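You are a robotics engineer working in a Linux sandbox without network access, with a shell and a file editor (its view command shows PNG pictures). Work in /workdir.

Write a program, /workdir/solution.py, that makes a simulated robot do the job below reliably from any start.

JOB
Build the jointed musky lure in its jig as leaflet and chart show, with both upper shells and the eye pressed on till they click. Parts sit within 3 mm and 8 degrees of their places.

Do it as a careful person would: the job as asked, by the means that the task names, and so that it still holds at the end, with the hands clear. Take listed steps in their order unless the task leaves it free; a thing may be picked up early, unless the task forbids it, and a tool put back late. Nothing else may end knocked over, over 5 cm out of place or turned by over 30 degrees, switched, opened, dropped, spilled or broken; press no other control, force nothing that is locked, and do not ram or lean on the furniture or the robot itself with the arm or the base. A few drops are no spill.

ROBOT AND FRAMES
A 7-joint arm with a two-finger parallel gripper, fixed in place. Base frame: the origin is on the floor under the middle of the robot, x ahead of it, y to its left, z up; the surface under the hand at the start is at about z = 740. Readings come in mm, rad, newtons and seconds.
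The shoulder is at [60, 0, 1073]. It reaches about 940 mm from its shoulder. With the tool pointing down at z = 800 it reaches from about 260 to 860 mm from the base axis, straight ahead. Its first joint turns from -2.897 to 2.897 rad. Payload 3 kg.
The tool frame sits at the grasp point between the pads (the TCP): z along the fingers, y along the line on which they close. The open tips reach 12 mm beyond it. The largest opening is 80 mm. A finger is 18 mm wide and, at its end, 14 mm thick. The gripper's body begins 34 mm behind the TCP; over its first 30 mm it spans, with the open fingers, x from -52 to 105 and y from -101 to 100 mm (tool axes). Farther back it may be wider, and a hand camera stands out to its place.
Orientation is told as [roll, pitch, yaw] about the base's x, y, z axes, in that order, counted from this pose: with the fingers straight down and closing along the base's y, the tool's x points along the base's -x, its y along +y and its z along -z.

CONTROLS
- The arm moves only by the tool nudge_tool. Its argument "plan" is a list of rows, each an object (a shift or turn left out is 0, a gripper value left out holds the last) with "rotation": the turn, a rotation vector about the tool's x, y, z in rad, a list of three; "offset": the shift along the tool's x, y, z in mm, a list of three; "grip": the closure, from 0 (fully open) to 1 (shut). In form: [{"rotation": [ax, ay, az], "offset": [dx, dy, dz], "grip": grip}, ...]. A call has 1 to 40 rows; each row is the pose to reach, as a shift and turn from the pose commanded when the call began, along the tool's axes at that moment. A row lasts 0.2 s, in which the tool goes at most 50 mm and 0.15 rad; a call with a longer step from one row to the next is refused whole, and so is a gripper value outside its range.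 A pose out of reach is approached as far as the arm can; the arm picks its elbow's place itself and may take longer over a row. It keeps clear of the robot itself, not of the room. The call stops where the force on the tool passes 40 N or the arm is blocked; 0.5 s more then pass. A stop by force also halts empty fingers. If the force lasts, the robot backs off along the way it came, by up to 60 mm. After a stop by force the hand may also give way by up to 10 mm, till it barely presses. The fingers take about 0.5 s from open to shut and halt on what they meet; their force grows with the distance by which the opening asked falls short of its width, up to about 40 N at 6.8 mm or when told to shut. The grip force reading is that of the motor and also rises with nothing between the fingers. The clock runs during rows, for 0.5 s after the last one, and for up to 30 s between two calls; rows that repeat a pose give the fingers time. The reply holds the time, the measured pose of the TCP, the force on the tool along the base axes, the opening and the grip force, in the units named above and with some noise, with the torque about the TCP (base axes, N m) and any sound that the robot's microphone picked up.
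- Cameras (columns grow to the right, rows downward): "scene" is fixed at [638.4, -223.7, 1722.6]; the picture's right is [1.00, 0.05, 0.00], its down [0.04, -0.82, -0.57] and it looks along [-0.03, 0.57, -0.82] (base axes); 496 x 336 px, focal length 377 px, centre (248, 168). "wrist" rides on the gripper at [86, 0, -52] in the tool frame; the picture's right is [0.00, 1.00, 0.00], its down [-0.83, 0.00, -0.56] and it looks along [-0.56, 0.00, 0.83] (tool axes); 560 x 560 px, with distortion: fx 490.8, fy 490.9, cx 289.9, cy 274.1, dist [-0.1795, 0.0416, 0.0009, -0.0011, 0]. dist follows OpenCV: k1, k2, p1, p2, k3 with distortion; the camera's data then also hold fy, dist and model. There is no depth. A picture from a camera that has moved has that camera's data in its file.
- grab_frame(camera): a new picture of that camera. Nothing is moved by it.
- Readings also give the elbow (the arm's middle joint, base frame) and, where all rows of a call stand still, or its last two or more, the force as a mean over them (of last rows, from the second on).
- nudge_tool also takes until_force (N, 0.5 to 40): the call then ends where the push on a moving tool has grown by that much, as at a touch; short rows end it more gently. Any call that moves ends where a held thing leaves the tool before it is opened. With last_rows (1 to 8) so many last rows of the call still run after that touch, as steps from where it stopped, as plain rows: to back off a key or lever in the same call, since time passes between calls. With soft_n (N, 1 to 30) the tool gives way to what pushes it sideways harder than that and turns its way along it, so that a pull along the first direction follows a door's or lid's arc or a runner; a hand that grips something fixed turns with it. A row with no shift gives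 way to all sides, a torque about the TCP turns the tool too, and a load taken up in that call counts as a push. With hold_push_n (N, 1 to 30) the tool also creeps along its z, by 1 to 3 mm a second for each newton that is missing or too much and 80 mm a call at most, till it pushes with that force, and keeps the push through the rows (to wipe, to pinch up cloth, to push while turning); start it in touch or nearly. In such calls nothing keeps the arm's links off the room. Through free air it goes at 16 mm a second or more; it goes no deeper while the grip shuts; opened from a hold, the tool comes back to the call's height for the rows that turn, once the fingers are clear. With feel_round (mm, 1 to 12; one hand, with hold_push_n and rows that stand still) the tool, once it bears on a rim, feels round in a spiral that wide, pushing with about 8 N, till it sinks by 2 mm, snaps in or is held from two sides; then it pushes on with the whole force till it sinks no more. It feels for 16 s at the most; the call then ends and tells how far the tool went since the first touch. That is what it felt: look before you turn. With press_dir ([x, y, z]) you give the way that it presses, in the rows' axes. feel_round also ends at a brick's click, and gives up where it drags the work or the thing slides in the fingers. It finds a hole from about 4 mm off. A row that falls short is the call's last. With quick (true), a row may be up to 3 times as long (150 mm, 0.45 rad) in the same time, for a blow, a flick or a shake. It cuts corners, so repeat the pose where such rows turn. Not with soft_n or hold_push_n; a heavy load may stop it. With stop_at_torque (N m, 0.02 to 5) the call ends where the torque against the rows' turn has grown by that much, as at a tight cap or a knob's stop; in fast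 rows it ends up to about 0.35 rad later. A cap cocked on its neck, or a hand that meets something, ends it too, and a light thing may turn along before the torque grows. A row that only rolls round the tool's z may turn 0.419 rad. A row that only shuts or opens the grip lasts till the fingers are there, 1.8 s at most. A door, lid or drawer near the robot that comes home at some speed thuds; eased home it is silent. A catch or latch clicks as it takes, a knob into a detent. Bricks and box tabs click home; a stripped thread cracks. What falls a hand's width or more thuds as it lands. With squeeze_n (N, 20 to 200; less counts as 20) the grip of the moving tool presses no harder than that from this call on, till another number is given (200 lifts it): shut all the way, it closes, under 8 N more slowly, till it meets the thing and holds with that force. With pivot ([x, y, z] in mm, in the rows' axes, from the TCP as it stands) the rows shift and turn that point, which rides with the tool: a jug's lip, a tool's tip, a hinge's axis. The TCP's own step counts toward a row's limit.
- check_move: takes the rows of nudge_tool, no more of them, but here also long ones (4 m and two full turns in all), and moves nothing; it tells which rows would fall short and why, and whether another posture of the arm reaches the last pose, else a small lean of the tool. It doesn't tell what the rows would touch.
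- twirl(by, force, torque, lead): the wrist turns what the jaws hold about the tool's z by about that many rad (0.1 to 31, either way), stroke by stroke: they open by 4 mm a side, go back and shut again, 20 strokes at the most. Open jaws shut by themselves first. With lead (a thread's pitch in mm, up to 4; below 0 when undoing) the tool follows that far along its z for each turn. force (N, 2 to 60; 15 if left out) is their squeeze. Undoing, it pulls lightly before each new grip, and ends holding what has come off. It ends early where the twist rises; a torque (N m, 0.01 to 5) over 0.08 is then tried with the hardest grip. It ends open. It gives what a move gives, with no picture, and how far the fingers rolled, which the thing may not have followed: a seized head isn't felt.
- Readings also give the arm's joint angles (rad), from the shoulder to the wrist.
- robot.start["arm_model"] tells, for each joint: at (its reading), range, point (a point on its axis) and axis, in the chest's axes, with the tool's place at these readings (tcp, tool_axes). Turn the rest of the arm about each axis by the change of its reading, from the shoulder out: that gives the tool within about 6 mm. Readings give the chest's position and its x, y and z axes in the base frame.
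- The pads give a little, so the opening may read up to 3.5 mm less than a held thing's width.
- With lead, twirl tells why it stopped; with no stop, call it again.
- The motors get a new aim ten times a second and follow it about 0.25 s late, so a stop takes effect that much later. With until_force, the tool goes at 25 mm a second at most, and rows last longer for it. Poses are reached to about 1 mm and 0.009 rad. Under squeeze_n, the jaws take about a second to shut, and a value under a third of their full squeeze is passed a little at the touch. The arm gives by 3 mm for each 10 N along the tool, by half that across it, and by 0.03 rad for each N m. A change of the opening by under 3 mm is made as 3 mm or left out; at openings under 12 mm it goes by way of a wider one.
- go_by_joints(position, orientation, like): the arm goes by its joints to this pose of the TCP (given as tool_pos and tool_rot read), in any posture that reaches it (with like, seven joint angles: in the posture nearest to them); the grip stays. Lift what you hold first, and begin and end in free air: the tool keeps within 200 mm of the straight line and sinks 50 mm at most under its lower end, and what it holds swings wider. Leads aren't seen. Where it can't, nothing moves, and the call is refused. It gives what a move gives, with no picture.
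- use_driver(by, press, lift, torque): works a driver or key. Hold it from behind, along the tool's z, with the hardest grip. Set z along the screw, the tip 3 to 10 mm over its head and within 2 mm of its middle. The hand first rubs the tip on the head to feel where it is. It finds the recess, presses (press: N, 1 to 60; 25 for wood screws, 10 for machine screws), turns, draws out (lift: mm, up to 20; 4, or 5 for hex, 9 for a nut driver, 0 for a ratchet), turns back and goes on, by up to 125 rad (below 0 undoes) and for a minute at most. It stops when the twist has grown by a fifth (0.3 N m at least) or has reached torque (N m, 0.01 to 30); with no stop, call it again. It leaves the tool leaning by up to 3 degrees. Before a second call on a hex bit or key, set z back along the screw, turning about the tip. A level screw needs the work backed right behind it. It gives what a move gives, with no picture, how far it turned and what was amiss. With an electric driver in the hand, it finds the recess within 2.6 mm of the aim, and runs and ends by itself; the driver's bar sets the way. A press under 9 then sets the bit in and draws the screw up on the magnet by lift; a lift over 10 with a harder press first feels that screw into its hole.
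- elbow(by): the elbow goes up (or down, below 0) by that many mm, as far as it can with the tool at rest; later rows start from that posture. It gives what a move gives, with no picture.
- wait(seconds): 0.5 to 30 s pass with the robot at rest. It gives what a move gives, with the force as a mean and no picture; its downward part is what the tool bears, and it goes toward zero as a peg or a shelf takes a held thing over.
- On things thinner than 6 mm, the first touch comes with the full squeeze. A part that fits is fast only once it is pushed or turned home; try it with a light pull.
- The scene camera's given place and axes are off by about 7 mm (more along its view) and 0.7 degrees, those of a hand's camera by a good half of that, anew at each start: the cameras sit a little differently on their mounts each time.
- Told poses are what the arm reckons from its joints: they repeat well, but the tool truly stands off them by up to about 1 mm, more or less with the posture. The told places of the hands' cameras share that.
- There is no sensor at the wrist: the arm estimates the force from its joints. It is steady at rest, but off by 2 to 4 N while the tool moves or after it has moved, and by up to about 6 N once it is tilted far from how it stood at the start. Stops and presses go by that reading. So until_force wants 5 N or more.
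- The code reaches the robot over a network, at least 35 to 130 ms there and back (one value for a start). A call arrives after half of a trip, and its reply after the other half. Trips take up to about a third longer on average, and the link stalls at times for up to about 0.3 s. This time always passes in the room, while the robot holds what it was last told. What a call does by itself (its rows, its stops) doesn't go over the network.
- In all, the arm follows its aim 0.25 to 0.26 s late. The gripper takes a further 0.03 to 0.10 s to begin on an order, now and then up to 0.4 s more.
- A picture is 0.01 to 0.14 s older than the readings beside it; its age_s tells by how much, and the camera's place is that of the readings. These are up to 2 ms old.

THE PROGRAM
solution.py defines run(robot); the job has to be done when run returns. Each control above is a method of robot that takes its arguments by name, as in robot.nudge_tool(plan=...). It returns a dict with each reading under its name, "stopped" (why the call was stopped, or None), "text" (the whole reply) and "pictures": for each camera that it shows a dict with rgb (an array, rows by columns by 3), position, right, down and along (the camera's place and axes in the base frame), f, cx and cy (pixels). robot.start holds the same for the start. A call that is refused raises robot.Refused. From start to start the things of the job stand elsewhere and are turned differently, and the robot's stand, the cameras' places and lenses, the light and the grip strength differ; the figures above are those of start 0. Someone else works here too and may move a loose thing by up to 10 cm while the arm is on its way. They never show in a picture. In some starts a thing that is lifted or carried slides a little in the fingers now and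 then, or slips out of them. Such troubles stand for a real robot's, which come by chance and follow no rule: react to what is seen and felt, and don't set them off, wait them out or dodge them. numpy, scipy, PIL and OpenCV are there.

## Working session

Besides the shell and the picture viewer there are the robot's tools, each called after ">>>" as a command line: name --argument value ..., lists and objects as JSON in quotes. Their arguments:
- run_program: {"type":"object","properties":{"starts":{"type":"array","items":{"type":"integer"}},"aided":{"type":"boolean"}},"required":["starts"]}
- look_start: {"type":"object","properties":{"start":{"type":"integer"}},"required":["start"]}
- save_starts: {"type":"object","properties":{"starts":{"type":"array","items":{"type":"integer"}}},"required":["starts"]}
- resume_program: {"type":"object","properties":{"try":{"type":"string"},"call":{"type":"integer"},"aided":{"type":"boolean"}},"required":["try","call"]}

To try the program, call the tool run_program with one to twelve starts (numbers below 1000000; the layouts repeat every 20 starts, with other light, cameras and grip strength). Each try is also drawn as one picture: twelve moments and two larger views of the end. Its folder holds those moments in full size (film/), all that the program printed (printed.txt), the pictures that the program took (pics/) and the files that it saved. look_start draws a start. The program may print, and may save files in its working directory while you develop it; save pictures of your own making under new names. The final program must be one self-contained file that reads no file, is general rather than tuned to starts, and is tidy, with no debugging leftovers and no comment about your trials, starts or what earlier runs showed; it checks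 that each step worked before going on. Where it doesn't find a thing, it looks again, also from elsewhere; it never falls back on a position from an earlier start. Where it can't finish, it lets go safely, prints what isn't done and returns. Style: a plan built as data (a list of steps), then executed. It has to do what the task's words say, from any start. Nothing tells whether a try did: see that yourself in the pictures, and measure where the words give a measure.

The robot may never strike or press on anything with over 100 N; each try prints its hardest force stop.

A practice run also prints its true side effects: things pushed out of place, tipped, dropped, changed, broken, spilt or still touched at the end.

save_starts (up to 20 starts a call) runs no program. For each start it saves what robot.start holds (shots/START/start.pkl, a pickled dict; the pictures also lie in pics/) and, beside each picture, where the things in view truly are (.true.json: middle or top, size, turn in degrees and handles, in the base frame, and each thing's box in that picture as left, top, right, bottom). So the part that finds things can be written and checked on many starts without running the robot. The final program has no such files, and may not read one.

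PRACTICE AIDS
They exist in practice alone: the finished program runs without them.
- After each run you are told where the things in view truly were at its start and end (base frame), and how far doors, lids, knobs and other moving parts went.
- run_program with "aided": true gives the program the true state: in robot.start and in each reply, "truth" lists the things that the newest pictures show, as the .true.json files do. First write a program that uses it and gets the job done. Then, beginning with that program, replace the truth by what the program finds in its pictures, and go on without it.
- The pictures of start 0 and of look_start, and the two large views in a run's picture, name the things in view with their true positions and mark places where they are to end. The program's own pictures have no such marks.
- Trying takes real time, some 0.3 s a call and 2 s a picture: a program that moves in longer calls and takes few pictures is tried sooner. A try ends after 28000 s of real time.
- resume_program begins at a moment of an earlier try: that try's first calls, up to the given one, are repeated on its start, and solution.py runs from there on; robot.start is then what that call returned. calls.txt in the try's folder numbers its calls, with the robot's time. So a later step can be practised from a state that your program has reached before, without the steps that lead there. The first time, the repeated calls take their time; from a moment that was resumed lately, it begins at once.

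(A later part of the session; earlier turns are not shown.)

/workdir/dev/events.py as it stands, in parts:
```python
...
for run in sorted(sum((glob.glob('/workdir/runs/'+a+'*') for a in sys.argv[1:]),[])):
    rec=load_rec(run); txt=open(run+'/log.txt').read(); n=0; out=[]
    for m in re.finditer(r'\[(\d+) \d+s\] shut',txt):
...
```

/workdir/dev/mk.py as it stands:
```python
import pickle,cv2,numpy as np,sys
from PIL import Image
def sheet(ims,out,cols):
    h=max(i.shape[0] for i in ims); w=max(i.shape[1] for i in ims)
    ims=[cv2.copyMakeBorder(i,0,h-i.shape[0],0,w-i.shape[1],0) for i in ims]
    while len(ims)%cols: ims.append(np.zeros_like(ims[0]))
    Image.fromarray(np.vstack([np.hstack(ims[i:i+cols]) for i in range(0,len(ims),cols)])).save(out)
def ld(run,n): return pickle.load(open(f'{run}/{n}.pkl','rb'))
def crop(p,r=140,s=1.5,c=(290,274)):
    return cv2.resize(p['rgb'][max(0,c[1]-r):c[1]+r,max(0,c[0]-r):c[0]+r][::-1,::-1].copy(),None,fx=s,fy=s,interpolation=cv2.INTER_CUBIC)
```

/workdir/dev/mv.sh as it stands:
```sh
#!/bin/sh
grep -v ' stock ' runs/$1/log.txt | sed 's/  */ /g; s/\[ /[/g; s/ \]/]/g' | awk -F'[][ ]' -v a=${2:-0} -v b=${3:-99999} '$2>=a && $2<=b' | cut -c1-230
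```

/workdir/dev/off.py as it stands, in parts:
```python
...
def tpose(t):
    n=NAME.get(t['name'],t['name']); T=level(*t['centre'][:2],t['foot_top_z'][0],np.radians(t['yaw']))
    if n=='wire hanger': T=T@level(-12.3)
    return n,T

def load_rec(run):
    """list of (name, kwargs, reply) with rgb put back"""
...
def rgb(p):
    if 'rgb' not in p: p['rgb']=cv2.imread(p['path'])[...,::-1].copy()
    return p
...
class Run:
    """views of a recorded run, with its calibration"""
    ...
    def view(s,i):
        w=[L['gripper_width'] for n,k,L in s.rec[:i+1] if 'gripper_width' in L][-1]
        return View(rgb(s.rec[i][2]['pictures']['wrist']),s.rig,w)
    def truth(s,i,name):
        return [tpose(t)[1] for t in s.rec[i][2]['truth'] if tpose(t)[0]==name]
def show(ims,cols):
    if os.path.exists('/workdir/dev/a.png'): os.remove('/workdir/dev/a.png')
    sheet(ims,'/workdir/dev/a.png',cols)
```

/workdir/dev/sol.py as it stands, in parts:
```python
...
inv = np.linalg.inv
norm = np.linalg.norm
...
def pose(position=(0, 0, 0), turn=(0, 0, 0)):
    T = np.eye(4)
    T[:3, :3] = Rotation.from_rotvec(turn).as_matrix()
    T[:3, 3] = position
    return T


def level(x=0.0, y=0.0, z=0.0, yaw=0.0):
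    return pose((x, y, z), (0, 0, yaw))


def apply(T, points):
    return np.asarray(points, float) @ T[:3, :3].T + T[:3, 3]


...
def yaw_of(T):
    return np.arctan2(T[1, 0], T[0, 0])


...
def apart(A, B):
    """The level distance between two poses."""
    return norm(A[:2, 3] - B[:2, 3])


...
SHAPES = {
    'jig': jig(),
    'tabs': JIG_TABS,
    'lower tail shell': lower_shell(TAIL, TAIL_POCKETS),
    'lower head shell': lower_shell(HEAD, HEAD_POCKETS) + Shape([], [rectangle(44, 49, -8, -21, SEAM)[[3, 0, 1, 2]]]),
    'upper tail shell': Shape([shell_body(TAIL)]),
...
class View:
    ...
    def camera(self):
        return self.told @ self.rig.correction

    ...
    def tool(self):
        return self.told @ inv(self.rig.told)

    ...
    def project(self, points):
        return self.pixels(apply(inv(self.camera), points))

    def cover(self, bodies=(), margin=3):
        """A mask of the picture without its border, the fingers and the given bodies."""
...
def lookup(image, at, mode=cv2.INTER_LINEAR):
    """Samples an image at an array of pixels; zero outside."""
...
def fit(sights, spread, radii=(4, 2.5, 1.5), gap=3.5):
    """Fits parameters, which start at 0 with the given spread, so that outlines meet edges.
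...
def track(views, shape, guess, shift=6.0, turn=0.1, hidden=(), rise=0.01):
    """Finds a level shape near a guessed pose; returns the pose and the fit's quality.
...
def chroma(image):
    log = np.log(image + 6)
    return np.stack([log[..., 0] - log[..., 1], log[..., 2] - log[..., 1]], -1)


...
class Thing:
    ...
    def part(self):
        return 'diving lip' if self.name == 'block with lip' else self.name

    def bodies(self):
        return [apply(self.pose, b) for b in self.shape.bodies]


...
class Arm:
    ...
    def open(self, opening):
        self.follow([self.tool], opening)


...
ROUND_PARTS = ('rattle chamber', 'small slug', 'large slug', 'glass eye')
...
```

```bash
cd /workdir && dev/mv.sh 013_start3 225 330 | cut -c1-200
```

```text
[225 369s] snap [0. 0.3 0.5]
[225 369s] look block with lip 0.69 moved [-0.13 0.74] 0.04 | true [-0.6 2.] dz -0.0 dyaw 0 tilt 0
[226 370s] mv [716.4 428.4 813.4] err [0. 0.2 0.4] F [2.5, -0.5, -1.2] w 20.3 q 0.22 -0.61
[227 372s] mv [716.3 428.3 780.6] err [-0.1 0.1 -0.4] F [0.7, -0.9, 1.0] w 20.3 q 0.21 -0.62
[228 373s] mv [716.1 427.5 780.1] err [-0.2 -0.8 -0.5] F [1.0, -0.8, -0.3] w 3.1 q 0.21 -0.62
[229 373s] snap [0.2 0.3 0.1]
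[229 373s] shut 3.1 4.0 0.86 [-0.58 -0. -0.89] -0.0 | true [0.4 1.9] dz -0.0 dyaw 1 tilt 1
[230 374s] mv [716. 427.7 800.8] err [-0.3 -0.1 0.6] F [0.8, 0.0, -2.1] w 3.1 q 0.22 -0.62
[231 377s] mv [572.7 328.3 819.8] err [0.6 0.6 0.5] F [0.8, -1.5, 0.4] w 3.1 q 0.16 -0.13
[232 377s] snap [0.2 -0. -0.2]
[232 377s] in hand 0.77 0.86 [-0.02 0. 0.] -0.0 | true [-0. 1.6] dz 0.3 dyaw 0 tilt 0
[232 377s] refit lower head shell 0.86 [0.13 -0.09] -0.12 | true [-0.2 2.1] dz 0.0 dyaw -0 tilt 0
[233 379s] mv [571.6 327.4 802.8] err [-0.5 -0.2 -0.5] F [0.8, -1.5, 0.2] w 3.1 q 0.15 -0.11
[234 381s] mv [573.2 327.7 794.9] err [0.7 -0. 15.6] F [1.0, -1.0, 1.5] w 3.1 q 0.14 -0.1 stopped in row 9: the force on the tool changed by as much as was asked; the commanded pose now lies on the ro
[234 381s] proud 7.64
[235 385s] mv [573.1 328.4 787.1] err [-0.1 0.7 -7.8] F [1.4, -1.1, -0.2] w 3.1 q 0.14 -0.09 the tool went since the first touch: [0.2, 0.9, -7.6] stopped in row 2: it sank and bears again, or is held
[235 385s] proud -0.16
[236 386s] mv [572.2 327.7 787.3] err [0. 0.2 0.2] F [1.6, -1.1, -0.6] w 3.1 q 0.14 -0.09
[237 387s] mv [572.2 327.7 787.3] err [0. 0. 0.] F [1.6, -1.1, -0.4] w 11.2 q 0.14 -0.09
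[238 389s] mv [571.8 327.6 842.2] err [0.1 0. -0.1] F [0.9, -1.7, -1.7] w 11.2 q 0.16 -0.11
[239 393s] mv [577.9 332.9 846.9] err [0.7 0.1 -0.1] F [0.8, -1.2, -1.4] w 80.1 q 0.46 -1.53
[240 393s] snap [0.2 -0.1 0.]
[240 393s] refit lower head shell 0.85 [0.23 -0.56] 0.13 | true [0. 1.5] dz 0.0 dyaw 0 tilt 0
[240 393s] check diving lip 0.54 [-0.02 -1.99] -0.55 | true [-0.8 -0.1] dz 0.0 dyaw 0 tilt 0
[240 393s] ===== upper tail shell
[240 393s] choose upper tail shell [724.5 178.09] cost 0.39 direct True open 60.4 [0. 0. 109.95]
[241 395s] mv [728.2 171.3 809.4] err [-0.7 -0.1 -0.1] F [0.0, 0.4, -0.2] w 60.1 q 0.35 -1.71
[242 395s] snap [-0.1 0.2 0.1]
[242 395s] look upper tail shell 0.84 moved [-0.5 -0.36] 0.02 | true [-1. 1.7] dz 0.0 dyaw 0 tilt 0
[243 396s] mv [728.4 171.4 786.5] err [-0. 0.3 -0.] F [1.7, -0.1, -1.4] w 60.1 q 0.34 -1.71
[244 398s] mv [727.9 171. 754.6] err [-0.5 -0.1 0.1] F [1.9, -1.4, -0.3] w 60.1 q 0.32 -1.7
[245 400s] mv [727.9 171. 754.9] err [0. 0. 0.3] F [2.1, -1.1, -0.2] w 37.4 q 0.32 -1.7
[246 400s] snap [0.2 -0.1 0.1]
[246 400s] shut 37.4 38.4 0.83 [0.47 0.09 0.39] -0.25 | true [-0.5 1.2] dz -0.0 dyaw -0 tilt 0
[247 401s] mv [728.8 170.7 774.9] err [0.7 -0.2 -0.1] F [2.4, -1.0, -2.5] w 37.4 q 0.33 -1.71
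[248 406s] mv [465. 490. 812.3] err [-1.5 -0.7 -0.8] F [0.5, -1.0, -2.6] w 37.4 q 0.46 -1.2
[249 406s] snap [-0. 0.1 0.2]
[249 406s] in hand 0.88 0.83 [-0. -0.09 -0.] -0.11 | true [-0.7 1.4] dz 0.5 dyaw 0 tilt 0
[250 407s] mv [466.5 490.1 797.] err [0.1 -0.5 -0.1] F [0.3, -0.1, -0.2] w 37.4 q 0.44 -1.19
[251 410s] mv [466.7 492.1 788.5] err [0.3 1. 11.4] F [-0.6, -0.5, 1.0] w 37.4 q 0.44 -1.19 stopped in row 11: the force on the tool changed by as much as was asked; the commanded pose now lies on the
[251 410s] proud 3.45
[252 415s] mv [465.7 490. 784.8] err [-1. -2.1 -3.7] F [0.8, -0.6, 0.1] w 37.2 q 0.42 -1.15 the tool went since the first touch: [-1.0, -2.2, -3.1] heard: snap stopped in row 2: it sank and bears agai
[252 415s] proud -0.25
[253 416s] mv [465.8 490.1 784.6] err [0.1 0.1 -0.2] F [1.1, -0.4, -0.6] w 45.2 q 0.42 -1.15
[254 418s] mv [466.1 491.2 839.9] err [-0.2 -0.1 0.3] F [-0.6, -0.4, -2.0] w 45.2 q 0.47 -1.19
[255 418s] snap [-0.2 0.3 0.]
[255 418s] check upper tail shell 0.82 [0.33 -1.51] -0.65 | true [-1. 1.6] dz 0.0 dyaw 0 tilt 0
[255 418s] ===== upper head shell
[255 418s] choose upper head shell [828.52 261.15] cost 4.24 direct False open 80.0 [0. 20. 120.44]
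[256 421s] mv [812.3 276.7 806.5] err [0.5 -0.1 -1.6] F [1.5, -1.0, -1.4] w 80.1 q 0.2 -1.71
[257 421s] snap [-0.2 0.3 -0.]
[257 421s] look upper head shell 0.84 moved [-0.1 -0.31] -0.03 | true [-0.6 1.8] dz -0.0 dyaw 0 tilt 0
[258 422s] mv [817.7 270.7 787.4] err [0. -0.7 1.] F [1.3, -1.8, -0.7] w 80.1 q 0.19 -1.72
[259 425s] mv [825.7 264. 755.3] err [-0.3 -0.3 -1.1] F [0.3, -1.5, -0.4] w 79.8 q 0.18 -1.73
[260 426s] mv [825.6 264.1 755.2] err [-0.1 0.1 -0.1] F [0.5, -1.1, -1.4] w 53.3 q 0.18 -1.73
[261 426s] snap [-0.1 0.4 0.3]
[261 426s] shut 53.3 60.16 0.42 [-1.29 -4.37 -1.7] 10.57 | true [1.6 3.] dz -0.0 dyaw -4 tilt 0
[262 427s] mv [825.8 264.4 775.8] err [0.3 -0.1 0.3] F [0.0, -1.3, -2.2] w 53.3 q 0.18 -1.73
[263 431s] mv [647.5 101.2 775.4] err [0.2 -0.1 -0.1] F [0.9, -0.6, -1.8] w 53.3 q 0.01 -1.43
[264 434s] mv [648. 101.6 755.3] err [0.7 0.3 2.8] F [-0.3, -1.3, -0.4] w 53.3 q -0.02 -1.39 stopped in row 8: the force on the tool changed by as much as was asked; the commanded pose now lies on the
[265 435s] mv [647.5 101.5 755.3] err [-0.5 -0.1 0.] F [-0.7, -0.9, -1.4] w 61.1 q -0.02 -1.38
[266 436s] mv [632.2 114. 806.6] err [-0.8 -0. -0.3] F [0.7, -1.0, -1.9] w 61.1 q 0.04 -1.43
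[266 436s] choose upper head shell [651.3 101.78] cost 0.48 direct True open 75.98 [0. 0. 124.4]
[267 438s] mv [644.7 108.9 809.9] err [0.5 0.1 0.4] F [-0.1, -0.7, -1.4] w 76.2 q 0.38 -1.93
[268 438s] snap [0.1 0.1 -0.1]
[268 438s] look upper head shell 0.84 moved [-1.6 -1.76] 3.78 | true [-0.3 1.] dz 0.0 dyaw -0 tilt 0
[269 440s] mv [642. 106.5 786.7] err [-0.1 -0.1 0.2] F [0.3, 0.5, -1.5] w 76.2 q 0.36 -1.96
[270 442s] mv [642.5 106.3 754.2] err [0.4 -0.3 -0.3] F [-0.2, -1.2, 0.6] w 76.2 q 0.33 -1.94
[271 443s] mv [642.3 106. 754.] err [-0.2 -0.3 -0.2] F [-0.1, -1.5, 0.8] w 53.3 q 0.32 -1.93
[272 443s] snap [-0.1 -0.2 -0.2]
[272 443s] shut 53.3 53.98 0.86 [-0.15 0.3 -0.48] -0.12 | true [-0.5 1.2] dz -0.0 dyaw -1 tilt 0
[273 444s] mv [642.2 106.8 774.1] err [0. 1. 0.3] F [-0.1, -1.6, -1.3] w 53.3 q 0.35 -1.95
[274 448s] mv [561.5 395.1 812.5] err [0.4 -0.4 0.7] F [-1.3, -2.1, -1.7] w 53.3 q 0.42 -1.43
[275 448s] snap [0.1 0.1 0.3]
[275 448s] in hand 0.8 0.86 [0.02 -0.02 0.01] -0.03 | true [-0.4 1.2] dz 0.9 dyaw -0 tilt 0
[276 450s] mv [560.6 395.7 795.7] err [-0.4 0.2 -0.1] F [0.9, -1.2, -0.7] w 53.3 q 0.4 -1.42
[277 452s] mv [562.4 395.4 790.] err [0.9 0. 14.2] F [0.6, -0.7, 0.1] w 53.3 q 0.4 -1.41 stopped in row 9: the force on the tool changed by as much as was asked; the commanded pose now lies on the row
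[277 452s] proud 6.17
[278 461s] mv [559.3 394. 785.2] err [-3.1 -1.4 -4.8] F [2.4, 1.4, -0.3] w 53.3 q 0.39 -1.4 the tool went since the first touch: [-2.7, -1.3, -3.0] stopped in row 2: it sank and bears again, or is hel
[278 461s] proud 1.37
[279 463s] mv [559.7 394.7 783.9] err [0.4 0.7 10.3] F [-1.9, -2.8, 19.7] w 53.3 q 0.39 -1.4 heard: snap
[280 464s] mv [559.6 394.6 784.1] err [0.2 0.3 -5.7] F [2.8, 2.3, 6.3] w 53.3 q 0.39 -1.4
[281 466s] mv [559.5 394.6 784.] err [-0.1 0. -0.1] F [0.5, -0.5, -0.8] w 61.1 q 0.39 -1.4
[282 468s] mv [558.2 392.9 834.3] err [-0.9 -1.4 -4.7] F [2.0, -0.8, -0.8] w 61.1 q 0.44 -1.43
[283 468s] snap [-0.1 0.3 0.1]
[283 468s] check upper head shell 0.79 [-0.52 -1.43] -0.21 | true [-0.4 0.9] dz 0.0 dyaw -0 tilt 0
[283 468s] ===== glass eye
[283 468s] choose glass eye [503.41 308.35] cost 0.58 direct True open 30.84 [0. -5. 25.23]
[284 472s] mv [501. 303.2 811.1] err [0.6 -0.1 1.] F [1.9, 0.0, 0.3] w 36.1 q 0.22 -0.36
[285 472s] snap [-0. 0.1 -0.1]
[285 472s] look glass eye 0.99 moved [-0.2 -0.68] -0.0 | true [-0.8 1.7] dz -0.0 dyaw -158 tilt 0
[286 473s] mv [500.7 304. 787.7] err [-0.5 -0.3 0.6] F [2.0, -1.6, 0.6] w 31.2 q 0.19 -0.34
[287 474s] mv [502.5 307.5 754.4] err [-0.1 0.7 -0.9] F [0.6, 0.3, 0.0] w 31.2 q 0.16 -0.32
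[288 476s] mv [502.4 307.5 754.5] err [-0.1 0. 0.1] F [0.5, 0.4, 0.0] w 13.5 q 0.16 -0.32
[289 476s] snap [0.1 -0. -0.1]
[289 476s] shut 13.5 14.84 0.99 [0.94 0.3 -0.85] 0.0 | true [-0.7 0.7] dz 0.0 dyaw -159 tilt 0
[290 477s] mv [501.9 306.6 774.3] err [-0.6 -0.9 -0.1] F [0.8, -0.2, -1.2] w 13.5 q 0.18 -0.33
[291 479s] mv [604.8 350.8 826.6] err [1.3 0. -0.1] F [0.9, 0.6, -1.0] w 13.5 q 0.28 -0.64
[292 479s] snap [-0.1 0.2 -0.1]
[292 479s] in hand 0.96 0.99 [0.01 0. -0.] 0.0 | true [-0.5 1.3] dz 0.0 dyaw -159 tilt 0
[292 479s] refit upper head shell 0.57 [0.54 0.4] -0.47 | true [0.2 1.3] dz 0.0 dyaw -1 tilt 0
[293 481s] mv [604. 350.4 810.8] err [0.3 -0.5 0.1] F [0.6, 0.4, -0.9] w 13.5 q 0.27 -0.63
[294 484s] mv [604. 351.8 803.6] err [0.5 0.4 8.9] F [1.4, -0.7, 1.3] w 13.5 q 0.26 -0.62 stopped in row 9: the force on the tool changed by as much as was asked; the commanded pose now lies on the ro
[294 484s] proud 0.93
[295 486s] mv [604.5 351.7 802.5] err [0.5 -0.1 10.5] F [-1.2, -3.6, 20.0] w 13.5 q 0.26 -0.62 heard: snap
[296 487s] mv [604.3 351.5 802.7] err [-0. 0.3 -5.8] F [1.5, -0.8, 8.7] w 13.5 q 0.26 -0.62
[297 489s] mv [604.2 351.4 802.8] err [-0.1 -0.1 0.1] F [1.6, -0.8, -1.2] w 21.6 q 0.27 -0.62
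[298 491s] mv [601.6 346.2 852.1] err [-1. -0.5 -5.5] F [1.2, -1.0, -0.9] w 21.6 q 0.3 -0.64
[299 491s] snap [-0.1 0.6 0.2]
[299 491s] refit upper head shell 0.48 [-0.21 0.5] 1.1 | true [-0. 1.8] dz 0.0 dyaw 0 tilt 0
[299 491s] check glass eye 0.98 [-0.05 -0.08] -0.0 | true [-0. 1.3] dz 0.2 dyaw -160 tilt 0
[300 494s] mv [446.8 357.1 950.3] err [-0.3 0.5 0.3] F [0.5, -0.7, -2.1] w 79.6 q 0.27 0.05
[301 494s] snap [0.2 0.1 -0.2]
```

```bash
cd /workdir && cat > dev/t25.py <<'E'
import sys; sys.path.insert(0,'/workdir/dev')
from off import *
ims=[]
for run,a in (('011_start3',474),('012_start2',175),('013_start13',216),('013_start11',47),('013_start4',145)):
    rec=load_rec('/workdir/runs/'+run)
    js=[j for j in range(a,min(a+12,len(rec))) if rec[j][0]=='grab_frame'][:2]
    for j in js:
        im=rgb(rec[j][2]['pictures']['wrist'])['rgb'][::-1,::-1]; ims.append(im.copy()); print(run,j)
show(ims,3)
E
python3 dev/t25.py
```

```text
011_start3 477
011_start3 479
012_start2 178
012_start2 180
013_start13 219
013_start13 221
013_start11 53
013_start4 148
013_start4 150
```

View /workdir/dev/a.png

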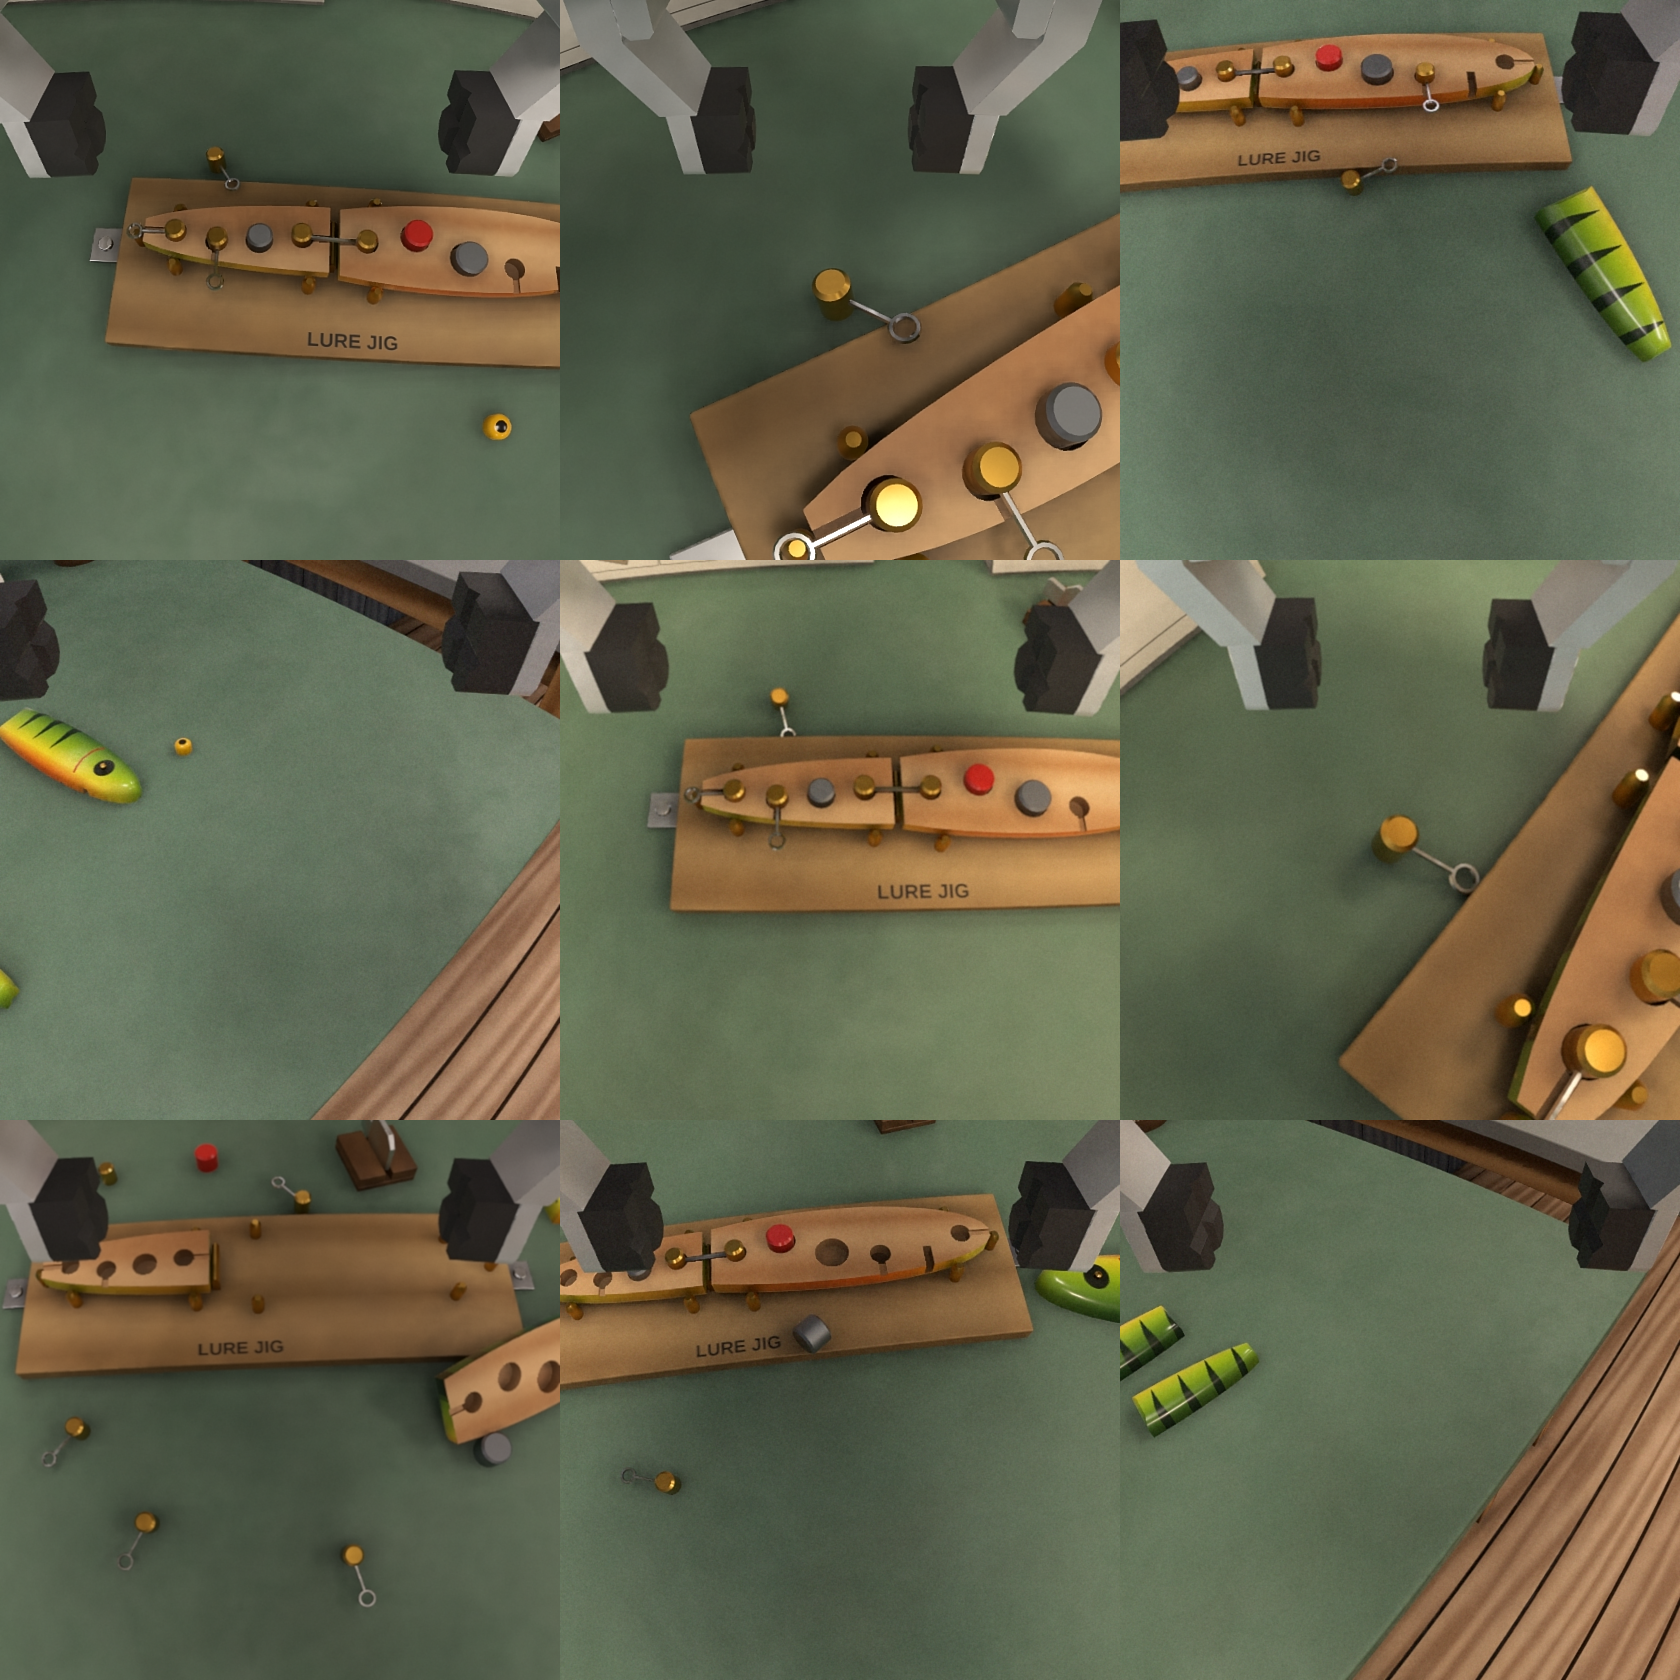

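```bash
cd /workdir
cat > dev/t26.py <<'E'
"""in-hand re-measurement with free height"""
import sys,re; sys.path.insert(0,'/workdir/dev')
from off import *
def refit(v,name,guess,span,turn):
    sh=SHAPES[name]; best=None
    eye=v.camera[:3,3]; ray=guess[:3,3]+[0,0,8]-eye; ray/=-ray[2]
    T,q=track([v],sh,guess,span,turn)
    x,q2,n=fit([(v,v.cover(),sh,lambda x,v: inv(v.camera)@pose(x[4]*ray)@T@level(*x[:4]))],[2,2,1e-3,0.05 if turn else 1e-6,4],np.array([4,2.5,1.5])*1.4)
    return T,q,pose(x[4]*ray)@T@level(*x[:4]),q2,x[4]
for run in sorted(glob.glob('/workdir/runs/01[23]_*')):
    name=run.split('/')[-1]; txt=open(run+'/log.txt').read()
    if 'in hand' not in txt: continue
    R=Run(name); part=None
    for m in re.finditer(r'\[(\d+) \d+s\] (shut|in hand|choose ([a-z ]+) \[)',txt):
        j=int(m.group(1))
        if m.group(3): part=m.group(3).replace('block with lip','diving lip'); continue
        if m.group(2)=='shut': i=j; continue
        if part=='diving lip': continue
        vi,vj=R.view(i),R.view(j)
        ti=min(R.truth(i,part),key=lambda T:apart(T,vi.tool)); tj=min(R.truth(j,part),key=lambda T:apart(T,vj.tool))
        ti[2,3]=740; turn=0 if part in ROUND_PARTS else 0.1
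        if part in ROUND_PARTS: tj=level(*tj[:3,3],yaw_of(ti)+yaw_of(vj.tool)-yaw_of(vi.tool))
        A,qa,A2,qa2,da=refit(vi,part,ti,4,turn)
        g=vj.tool@inv(vi.tool)@A
        B,qb,B2,qb2,db=refit(vj,part,g,7,turn)
        tc=lambda k,v:min((t for t in R.rec[k][2]['truth'] if tpose(t)[0]==part),key=lambda t:norm(np.array(t['centre'])-v.tool[:3,3]))
        c=[12.3 if part=='wire hanger' else 0,0,9]
        true=apply(inv(vj.tool),tc(j,vj)['centre'])-apply(inv(vi.tool),tc(i,vi)['centre'])
        est=apply(inv(vj.tool)@B2,c)-apply(inv(vi.tool)@A2,c); lev=apply(inv(vj.tool)@B,c)-apply(inv(vi.tool)@A,c)
        if norm(lev)>0.7 or norm(est)>0.7 or norm(true)>1.8:
            print(name[2:],j,part[-10:],'true',true.round(1),'level',lev.round(1),'free',est.round(1),f'q {qa:.2f} {qb:.2f} {qb2:.2f} d {da:.1f} {db:.1f} tilt',tc(j,vj)['tilt'])
E
python3 dev/t26.py
```

```text
2_start0 46 head shell true [-6.3 -0.4 -0.8] level [-4.2  0.1 -0. ] free [-4.2  0.1  0.1] q 0.82 0.83 0.86 d -0.4 -0.3 tilt 0
2_start0 88 le chamber true [-0.1  0.9 -0.2] level [-0.1  0.   0. ] free [-1.   0.   0.8] q 0.87 0.79 0.85 d 0.4 1.2 tilt 0
2_start0 102 small slug true [0.4 0.2 0.7] level [-0.1  0.1  0. ] free [-1.   0.   0.9] q 0.72 0.77 0.83 d 0.4 1.3 tilt 0
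2_start0 130 ire hanger true [-0.6 -1.1 -0. ] level [-0.  0.  0.] free [-0.9  0.   0.8] q 0.72 0.63 0.66 d 0.2 1.0 tilt 1
2_start0 144 ire hanger true [0.7 0.9 0. ] level [-0.  -0.1  0. ] free [-0.8 -0.   0.6] q 0.68 0.66 0.71 d 0.7 1.3 tilt 0
2_start0 202 tail shell true [-6.8 -0.1  0.5] level [-4.8  0.2 -0. ] free [-5.3 -0.   1.4] q 0.63 0.86 0.88 d -1.9 -0.4 tilt 1
2_start0 247 head shell true [2.  1.1 3.4] level [ 3.5 -2.2 -0.6] free [ 3.4 -2.2 -0.8] q 0.88 0.42 0.43 d 0.1 -0.0 tilt 1
2_start1 122 le chamber true [-0.6 -0.3  0.6] level [-0.   0.1  0. ] free [-0.6  0.   0.5] q 0.82 0.72 0.82 d 1.0 1.5 tilt 0
2_start1 164 ire hanger true [ 1.6 -0.1  0.3] level [-0.1  0.1  0. ] free [-0.6  0.1  0.5] q 0.84 0.71 0.77 d 0.6 1.1 tilt 0
2_start1 250 tail shell true [ 0.5 -1.8 -0.2] level [ 0.2  0.1 -0. ] free [-0.   0.   0.3] q 0.68 0.77 0.86 d -1.6 -1.3 tilt 0
2_start1 265 head shell true [-1.   1.7 -0. ] level [-0.  -0.1  0. ] free [ 0.  -0.1 -0. ] q 0.62 0.63 0.87 d 0.7 0.7 tilt 1
2_start16 31 tail shell true [-2.6 -0.2 -0.6] level [-0. -0.  0.] free [-0. -0. -0.] q 0.87 0.80 0.81 d 0.1 0.1 tilt 0
2_start16 77 le chamber true [-0.6 -0.3 -0.2] level [-0. -0.  0.] free [-0.6  0.   0.4] q 0.84 0.75 0.80 d 0.7 1.1 tilt 0
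2_start16 142 ire hanger true [2.6 1.6 0.1] level [ 0.5  0.2 -0. ] free [0.1 0.1 0.4] q 0.85 0.69 0.72 d 0.5 0.9 tilt 0
2_start16 209 ire hanger true [-3.  -1.1 -0.2] level [0.1 0.3 0. ] free [ 0.1  0.1 -0.1] q 0.61 0.63 0.75 d 1.6 1.5 tilt 0
2_start2 50 tail shell true [-2.2 -0.1 -0.3] level [-0. -0.  0.] free [-0. -0.  0.] q 0.88 0.80 0.85 d 0.2 0.3 tilt 1
2_start2 64 head shell true [-2.2  0.6  0.2] level [0. 0. 0.] free [ 0.  -0.   0.1] q 0.77 0.67 0.74 d 0.2 0.2 tilt 0
2_start2 134 ire hanger true [0.4 2.1 0.1] level [ 0.7  0.2 -0. ] free [0.  0.2 0.5] q 0.82 0.75 0.77 d 0.2 0.6 tilt 0
2_start2 162 ire hanger true [-2.1 -2.   0.6] level [ 0.1  0.  -0. ] free [ 0.4  0.  -0.2] q 0.75 0.71 0.74 d 0.8 0.6 tilt 1
2_start2 219 ire hanger true [ 1.1  0.1 -0.2] level [-0.9  0.4  0.2] free [-1.3  0.4  0.5] q 0.47 0.53 0.52 d -0.2 0.1 tilt 15
2_start2 266 tail shell true [ 3.7  0.1 -0.4] level [0.3 0.3 0. ] free [0.  0.  0.1] q 0.69 0.74 0.89 d -1.4 -1.3 tilt 0
2_start2 281 head shell true [ 0.2 -2.  -0.8] level [0. 0. 0.] free [-0. -0. -0.] q 0.84 0.82 0.85 d 0.4 0.4 tilt 0
3_start10 129 ire hanger true [-0.1 -0.3  0.3] level [ 1.4 -0.4  0.2] free [ 0.1 -0.3  1.2] q 0.72 0.66 0.79 d 1.0 2.2 tilt 0
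3_start11 45 head shell true [-5.1 -2.2  0.1] level [-3.4 -0.1  0. ] free [-3.5  0.1  0. ] q 0.67 0.63 0.76 d 0.4 0.4 tilt 0
3_start12 154 ire hanger true [ 0.9 -2.5  0.5] level [-0.1 -0.2 -0. ] free [-0.1 -0.2  0.1] q 0.74 0.73 0.77 d 0.9 1.0 tilt 0
3_start12 169 ire hanger true [-0.1 -0.6  0.1] level [ 0.  -0.3 -0. ] free [ 0.8 -0.2 -0.6] q 0.75 0.78 0.79 d 0.7 0.3 tilt 0
3_start13 42 tail shell true [-1.3  2.   0.3] level [-0.1 -0.   0. ] free [-0.3 -0.   0.3] q 0.84 0.76 0.77 d -0.1 0.2 tilt 0
3_start13 133 le chamber true [ 1.7 -0.5 -0.5] level [-0.1 -0.   0. ] free [-0.9 -0.   0.7] q 0.85 0.78 0.82 d 0.4 1.2 tilt 0
3_start13 175 ire hanger true [-1.9 -0.4  2.7] level [ 2.2  0.3 -0. ] free [1.4 0.4 1.1] q 0.64 0.57 0.76 d 1.6 2.6 tilt 4
3_start13 203 ire hanger true [ 2.2 -0.7  0.1] level [-0.   0.2 -0. ] free [ 0.4  0.1 -0.3] q 0.66 0.68 0.75 d 2.2 1.8 tilt 0
3_start13 244 ire hanger true [-0.7 -1.1  0. ] level [-0.2 -0.3 -0. ] free [-1.2  0.1  1.3] q 0.54 0.45 0.60 d 2.0 3.5 tilt 13
3_start3 36 tail shell true [ 1.6  1.1 -0. ] level [-0. -0.  0.] free [-0.1 -0.   0.1] q 0.87 0.79 0.83 d 0.1 0.2 tilt 1
3_start3 163 ire hanger true [-1.2 -2.7  0.4] level [0.1 0.  0. ] free [ 0.8  0.1 -0.5] q 0.67 0.74 0.82 d 1.7 1.2 tilt 2
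3_start3 177 ire hanger true [-0.6 -2.7 -0.5] level [0.1 0.4 0. ] free [-0.4  0.3  0.4] q 0.64 0.61 0.79 d 1.8 2.3 tilt 1
3_start4 49 head shell true [ 4.1  0.4 -0.4] level [ 3.6 -0.2  0. ] free [ 3.8 -0.  -0.4] q 0.86 0.60 0.77 d -0.1 -0.5 tilt 1
3_start4 132 large slug true [ 0.7 -0.2  1.7] level [2.  0.3 0. ] free [-0.1  0.2  2. ] q 0.72 0.59 0.84 d 0.5 2.5 tilt 0
3_start5 59 joint link true [-2.1 -1.8 -0.2] level [-0.   0.1 -0. ] free [-0.1  0.1  0.1] q 0.83 0.80 0.80 d -0.1 -0.1 tilt 0
3_start5 115 ire hanger true [-1.1  1.   2.1] level [3.1 0.1 0. ] free [1.6 0.1 1.1] q 0.69 0.46 0.67 d 1.7 2.8 tilt 2
3_start5 129 ire hanger true [-2.3 -0.5  1.7] level [ 1.5 -0.3 -0. ] free [ 0.6 -0.   0.9] q 0.69 0.57 0.78 d 1.5 2.4 tilt 1
3_start5 157 ire hanger true [ 1.7 -1.   0.7] level [0.  0.1 0. ] free [-0.3 -0.   0.2] q 0.70 0.72 0.77 d 1.1 1.4 tilt 0
3_start5 185 ire hanger true [1.1 1.1 0.4] level [ 0.5 -0.6 -0.1] free [ 0.5 -0.1 -0.3] q 0.62 0.64 0.77 d 1.5 1.2 tilt 0
3_start7 115 ire hanger true [-0.2  0.7  0.1] level [-0.1 -0.3  0. ] free [-0.6 -0.1  0.5] q 0.65 0.65 0.77 d 1.5 2.0 tilt 0
3_start7 169 ire hanger true [ 0.6 -1.8  0.1] level [0.1 0.1 0. ] free [-0.  0.  0.] q 0.55 0.59 0.77 d 1.9 1.9 tilt 0
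3_start8 137 ire hanger true [-0.7 -1.  -0.3] level [ 0.1 -0.3 -0. ] free [-0.9 -0.1  0.8] q 0.67 0.67 0.77 d 0.9 1.6 tilt 0
3_start8 151 ire hanger true [ 0.3 -2.6 -0.3] level [-0.   0.2 -0. ] free [-0.9  0.1  0.6] q 0.73 0.67 0.78 d 1.1 1.8 tilt 0
3_start8 165 ire hanger true [ 0.1 -1.9  0.1] level [ 0.  -0.3  0. ] free [ 0.3  0.  -0.3] q 0.69 0.70 0.79 d 1.9 1.6 tilt 0
3_start8 180 ire hanger true [ 2.5  0.2 -0. ] level [-0.1  0.1 -0. ] free [-0.2 -0.1  0.2] q 0.73 0.68 0.78 d 1.3 1.5 tilt 1
3_start8 230 head shell true [-0.6 -2.2 -0.5] level [0.2 0.2 0. ] free [0.1 0.1 0. ] q 0.85 0.82 0.84 d 0.2 0.2 tilt 0
```

```bash
cd /workdir && dev/mv.sh 013_start4 143 170 | cut -c1-260; tail -5 runs/013_start4/printed.txt
```

```text
[143 269s] snap [-0.2 0.1 0.]
[143 269s] shut 18.3 20.0 0.71 [-0.81 0.25 -0.3] -0.0 | true [-0.1 1.3] dz -0.0 dyaw 111 tilt 0
[144 270s] mv [465.8 308.9 782.1] err [-0. 0.3 0.4] F [1.3, 0.1, 0.5] w 18.3 q 0.23 -0.44
[145 272s] mv [548.9 388.3 810.7] err [-4. -4.2 -1.] F [1.7, -1.6, -0.4] w 0.0 q 0.25 -0.46 stopped in row 7: the held thing left the tool; the commanded pose is now the measured one
[145 272s] TROUBLE the move was stopped
[146 274s] mv [548.6 388.4 835.9] err [-0.3 0.1 0.2] F [0.7, -1.2, 0.3] w 0.0 q 0.27 -0.47
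[147 277s] mv [465.4 321.2 949.9] err [0.7 -0.2 -0.1] F [1.6, 0.5, -0.2] w 80.0 q 0.22 0.04
[148 277s] snap [0. 0. 0.1]
[149 281s] mv [487.4 -48.9 1015.9] err [0.2 0.6 0.9] F [1.1, -0.8, 1.3] w 80.0 q -0.14 0.04
[150 281s] snap [0.2 0.1 0.2]
[151 284s] mv [483.3 79.2 1015.8] err [0.6 0.2 0.8] F [1.7, -0.8, 1.1] w 80.0 q -0.0 0.01
[152 284s] snap [0. -0. -0.]
[153 286s] mv [439.7 199.6 1015.5] err [-0.8 -0.8 0.5] F [1.7, -0.2, 0.3] w 80.0 q 0.13 -0.04
[154 286s] snap [0.3 0.2 -0.1]
[155 289s] mv [363.4 303.4 1014.8] err [-0.9 -0.4 -0.2] F [0.2, -1.1, 0.8] w 80.0 q 0.27 -0.08
[156 289s] snap [0.2 -0. 0.1]
[157 292s] mv [260.8 380.1 1015.2] err [-0.1 -0.1 0.2] F [1.9, 0.4, 1.2] w 80.0 q 0.41 -0.12
[158 292s] snap [0.2 -0. -0.2]
[159 294s] mv [138.4 422.3 1014.7] err [-1.1 -0.2 -0.3] F [1.2, -1.7, 0.6] w 80.0 q 0.54 -0.16
[160 294s] snap [0.1 -0.2 -0.1]
[161 298s] mv [11.5 426.8 1015.3] err [0.4 -0.4 0.3] F [0.1, -0.4, 0.3] w 80.0 q 0.66 -0.22
[162 298s] snap [0.2 0.1 -0.1]
[163 305s] mv [-125.7 570.5 1015.1] err [-0.4 -0.1 0.1] F [0.8, -0.7, 0.3] w 80.0 q 0.83 0.18
[164 305s] snap [0.3 0.3 0.]
[165 308s] mv [36.6 599.8 1014.5] err [-0. 0.3 -0.5] F [0.7, 0.0, 0.9] w 80.0 q 0.72 0.14
[166 308s] snap [0.1 -0.1 -0.2]
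[167 311s] mv [200. 584. 1015.5] err [-0.3 0.7 0.5] F [1.6, -0.7, -0.1] w 80.0 q 0.6 0.11
[168 311s] snap [0.2 0.2 -0.2]
[169 314s] mv [353.2 522.2 1015.2] err [-0.2 -1.1 0.2] F [0.9, -0.2, -0.3] w 80.0 q 0.47 0.08
[170 314s] snap [-0.2 0.3 0.1]
Trying again: the lower head shell has slid in the fingers.
Trying again: the move was stopped.
Trying again: the large slug has slid in the fingers.
Trying again: the move was stopped.
Stopped: it found no way there; nothing moved. Not done: large slug, wire hanger, wire hanger, wire hanger, wire hanger, diving lip, upper tail shell, upper head shell, glass eye.
```

```bash
cd /workdir && dev/mv.sh 013_start4 176 230 | grep -v snap | cut -c1-260; python3 - <<'E'
import sys; sys.path.insert(0,'/workdir/dev')
from off import *
rec=load_rec('/workdir/runs/013_start4')
print(len(rec)); print(rec[-1][2]['text'][:900]); print(rec[-2][2]['text'][:1200])
E
```

```text
[177 326s] mv [659.8 -24.5 1015.3] err [0.3 -0.3 0.3] F [1.1, -0.1, 0.0] w 80.0 q -0.04 -0.02
[179 329s] mv [629.8 -186.1 1015.2] err [-0.6 -0.1 0.2] F [1.7, -0.1, 1.2] w 80.0 q -0.17 -0.04
[181 338s] mv [337.9 -195.6 1016.1] err [0.2 0.7 1.1] F [0.3, -1.6, -0.1] w 80.0 q -0.29 0.17
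[183 341s] mv [391.6 -72.2 1015.] err [-0.6 0.4 0.] F [1.5, 0.0, 0.4] w 80.0 q -0.15 0.08
[185 344s] mv [393.9 62.4 1015.2] err [-0.3 -0. 0.2] F [2.8, 0.0, -0.7] w 80.0 q -0.01 0.01
[187 346s] mv [342.9 186.9 1015.5] err [-0.6 -0.8 0.5] F [0.6, -0.6, -0.1] w 80.0 q 0.13 -0.08
[189 349s] mv [247.8 283.4 1015.9] err [-0.2 0.2 0.9] F [2.0, -0.3, 1.6] w 80.0 q 0.28 -0.15
[191 352s] mv [122.4 334.1 1015.4] err [-0.5 0. 0.4] F [1.4, -0.9, -0.3] w 80.0 q 0.41 -0.24
[193 354s] mv [-11.9 331.5 1015.1] err [0.3 -0.7 0.1] F [0.9, 0.0, 1.6] w 80.0 q 0.54 -0.31
[195 359s] mv [-110.7 294. 1015.5] err [25.2 16.1 0.5] F [0.8, -0.6, -0.4] w 80.0 q -0.74 0.45 out of reach, approached as far as the arm can: row 5 (row 5: the arm would meet the robot's body; short by 21.0 mm and 0.07 rad)
[196 364s] mv [446.6 356.4 949.4] err [-0.6 0.5 -0.6] F [0.8, -0.5, -1.2] w 80.0 q -1.08 -0.31
198
taken
clock: 363.8
tool_pos: [446.7, 355.8, 949.9]
tool_rot: [0.005, 0.297, 0.745]
ft_force: [0.8, -0.5, -1.2]
mean force: [0.97, -0.49, -1.18]
moment: [0.03, 0.2, 0.0]
gripper_width: 80.0
grip_force: 0.0
joint angles: [1.738, 0.48, -1.082, 2.014, 0.417, 1.239, -0.311]
elbow: [102.1, 189.9, 1335.0]
joints allow a turn about the tool's z of: [2.793, -3.491]
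chest position: [-0.1, 0.1, 1072.9]
chest axes: [[1.0, 0.0, 0.0], [0.0, 1.0, 0.0], [0.0, 0.0, 1.0]]
```

```bash
cd /workdir && cat > dev/t27.py <<'E'
"""chroma of the parts, relative to the table's"""
import sys,re; sys.path.insert(0,'/workdir/dev')
from off import *
rng=np.random.default_rng(0); data={}
for run in ['012_start0','012_start1','012_start2','012_start16','013_start3','013_start8','013_start12','013_start10','013_start5','013_start7','013_start13']:
    R=Run(run); print(run,R.colour)
    for i,(n,k,L) in enumerate(R.rec):
        if n!='grab_frame' or i>60 or not L.get('truth'): continue
        v=R.view(i); c=chroma(v.image)-R.colour; m=v.cover()
        items=[tpose(t) for t in L['truth'] if t['tilt']<3]
        for name,T in items+([('jig',R.jig)] if i<30 else []):
            if name not in SHAPES: continue
            if name=='jig': P=np.c_[rng.uniform(-160,160,60),rng.uniform(-60,40,60),np.zeros(60)]
            else:
                b=SHAPES[name].bodies[0]; mid=(b.min(0)+b.max(0))/2; P=mid+(b[rng.integers(len(b),size=40)]-mid)*rng.uniform(0.2,0.7,(40,1))
                if 'lower' in name: P[:,2]=18
            px=v.project(apply(T,P)); ok=lookup(m,px,cv2.INTER_NEAREST)>0
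            data.setdefault(name,[]).append(np.c_[lookup(c,px),np.log(lookup(v.image.mean(2),px)+1e-3)][ok])
        if i<16: data.setdefault('table',[]).append(np.c_[c[m>0][::3001],np.log(v.image.mean(2)[m>0][::3001])])
im=np.full((900,900,3),255,np.uint8); ims=[]
for name,d in data.items():
    d=np.vstack(d); print(f'{name:18}',len(d),'red',np.percentile(d[:,0],[5,25,50,75,95]),'blue',np.percentile(d[:,1],[5,25,50,75,95]))
E
python3 dev/t27.py
```

```text
012_start0 [-0.12 -0.26]
012_start1 [-0.14 -0.18]
012_start2 [-0.14 -0.19]
012_start16 [-0.13 -0.22]
013_start3 [-0.15 -0.22]
013_start8 [-0.11 -0.3 ]
013_start12 [-0.11 -0.24]
013_start10 [-0.12 -0.27]
013_start5 [-0.19 -0.16]
013_start7 [-0.09 -0.26]
013_start13 [-0.11 -0.29]
lower head shell   2963 red [0.38 0.41 0.43 0.46 0.53] blue [-0.27 -0.19 -0.17 -0.15 -0.12]
lower tail shell   3509 red [0.41 0.45 0.48 0.51 0.55] blue [-0.33 -0.25 -0.21 -0.17 -0.13]
wire hanger        7344 red [0.22 0.27 0.32 0.39 0.47] blue [-1.05 -0.92 -0.74 -0.58 -0.39]
joint link         2142 red [0.22 0.27 0.34 0.41 0.49] blue [-1.09 -0.93 -0.77 -0.59 -0.4 ]
large slug         2086 red [0.02 0.13 0.16 0.18 0.19] blue [0.06 0.16 0.18 0.2  0.22]
small slug         1446 red [-0.    0.05  0.15  0.17  0.18] blue [0.03 0.09 0.17 0.18 0.2 ]
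rattle chamber     2309 red [1.17 1.36 1.47 1.54 1.65] blue [-0.14 -0.06  0.02  0.08  0.15]
diving lip         1507 red [0.17 0.22 0.3  0.37 0.45] blue [-0.17 -0.08 -0.04  0.07  0.18]
upper head shell   1238 red [-0.09  0.    0.08  0.19  0.38] blue [-1.39 -1.19 -1.   -0.66 -0.1 ]
upper tail shell   1602 red [-0.08 -0.03  0.01  0.06  0.17] blue [-1.29 -1.08 -0.86 -0.59 -0.1 ]
jig                3749 red [0.37 0.39 0.4  0.42 0.46] blue [-0.29 -0.24 -0.22 -0.2  -0.16]
table              7140 red [-0.03 -0.01  0.01  0.04  0.43] blue [-0.24 -0.02 -0.    0.01  0.11]
glass eye          1774 red [0.25 0.37 0.43 0.45 0.49] blue [-1.76 -1.14 -0.86 -0.6  -0.  ]
block              1340 red [0.29 0.49 0.52 0.53 0.55] blue [-0.31 -0.24 -0.22 -0.18 -0.02]
```

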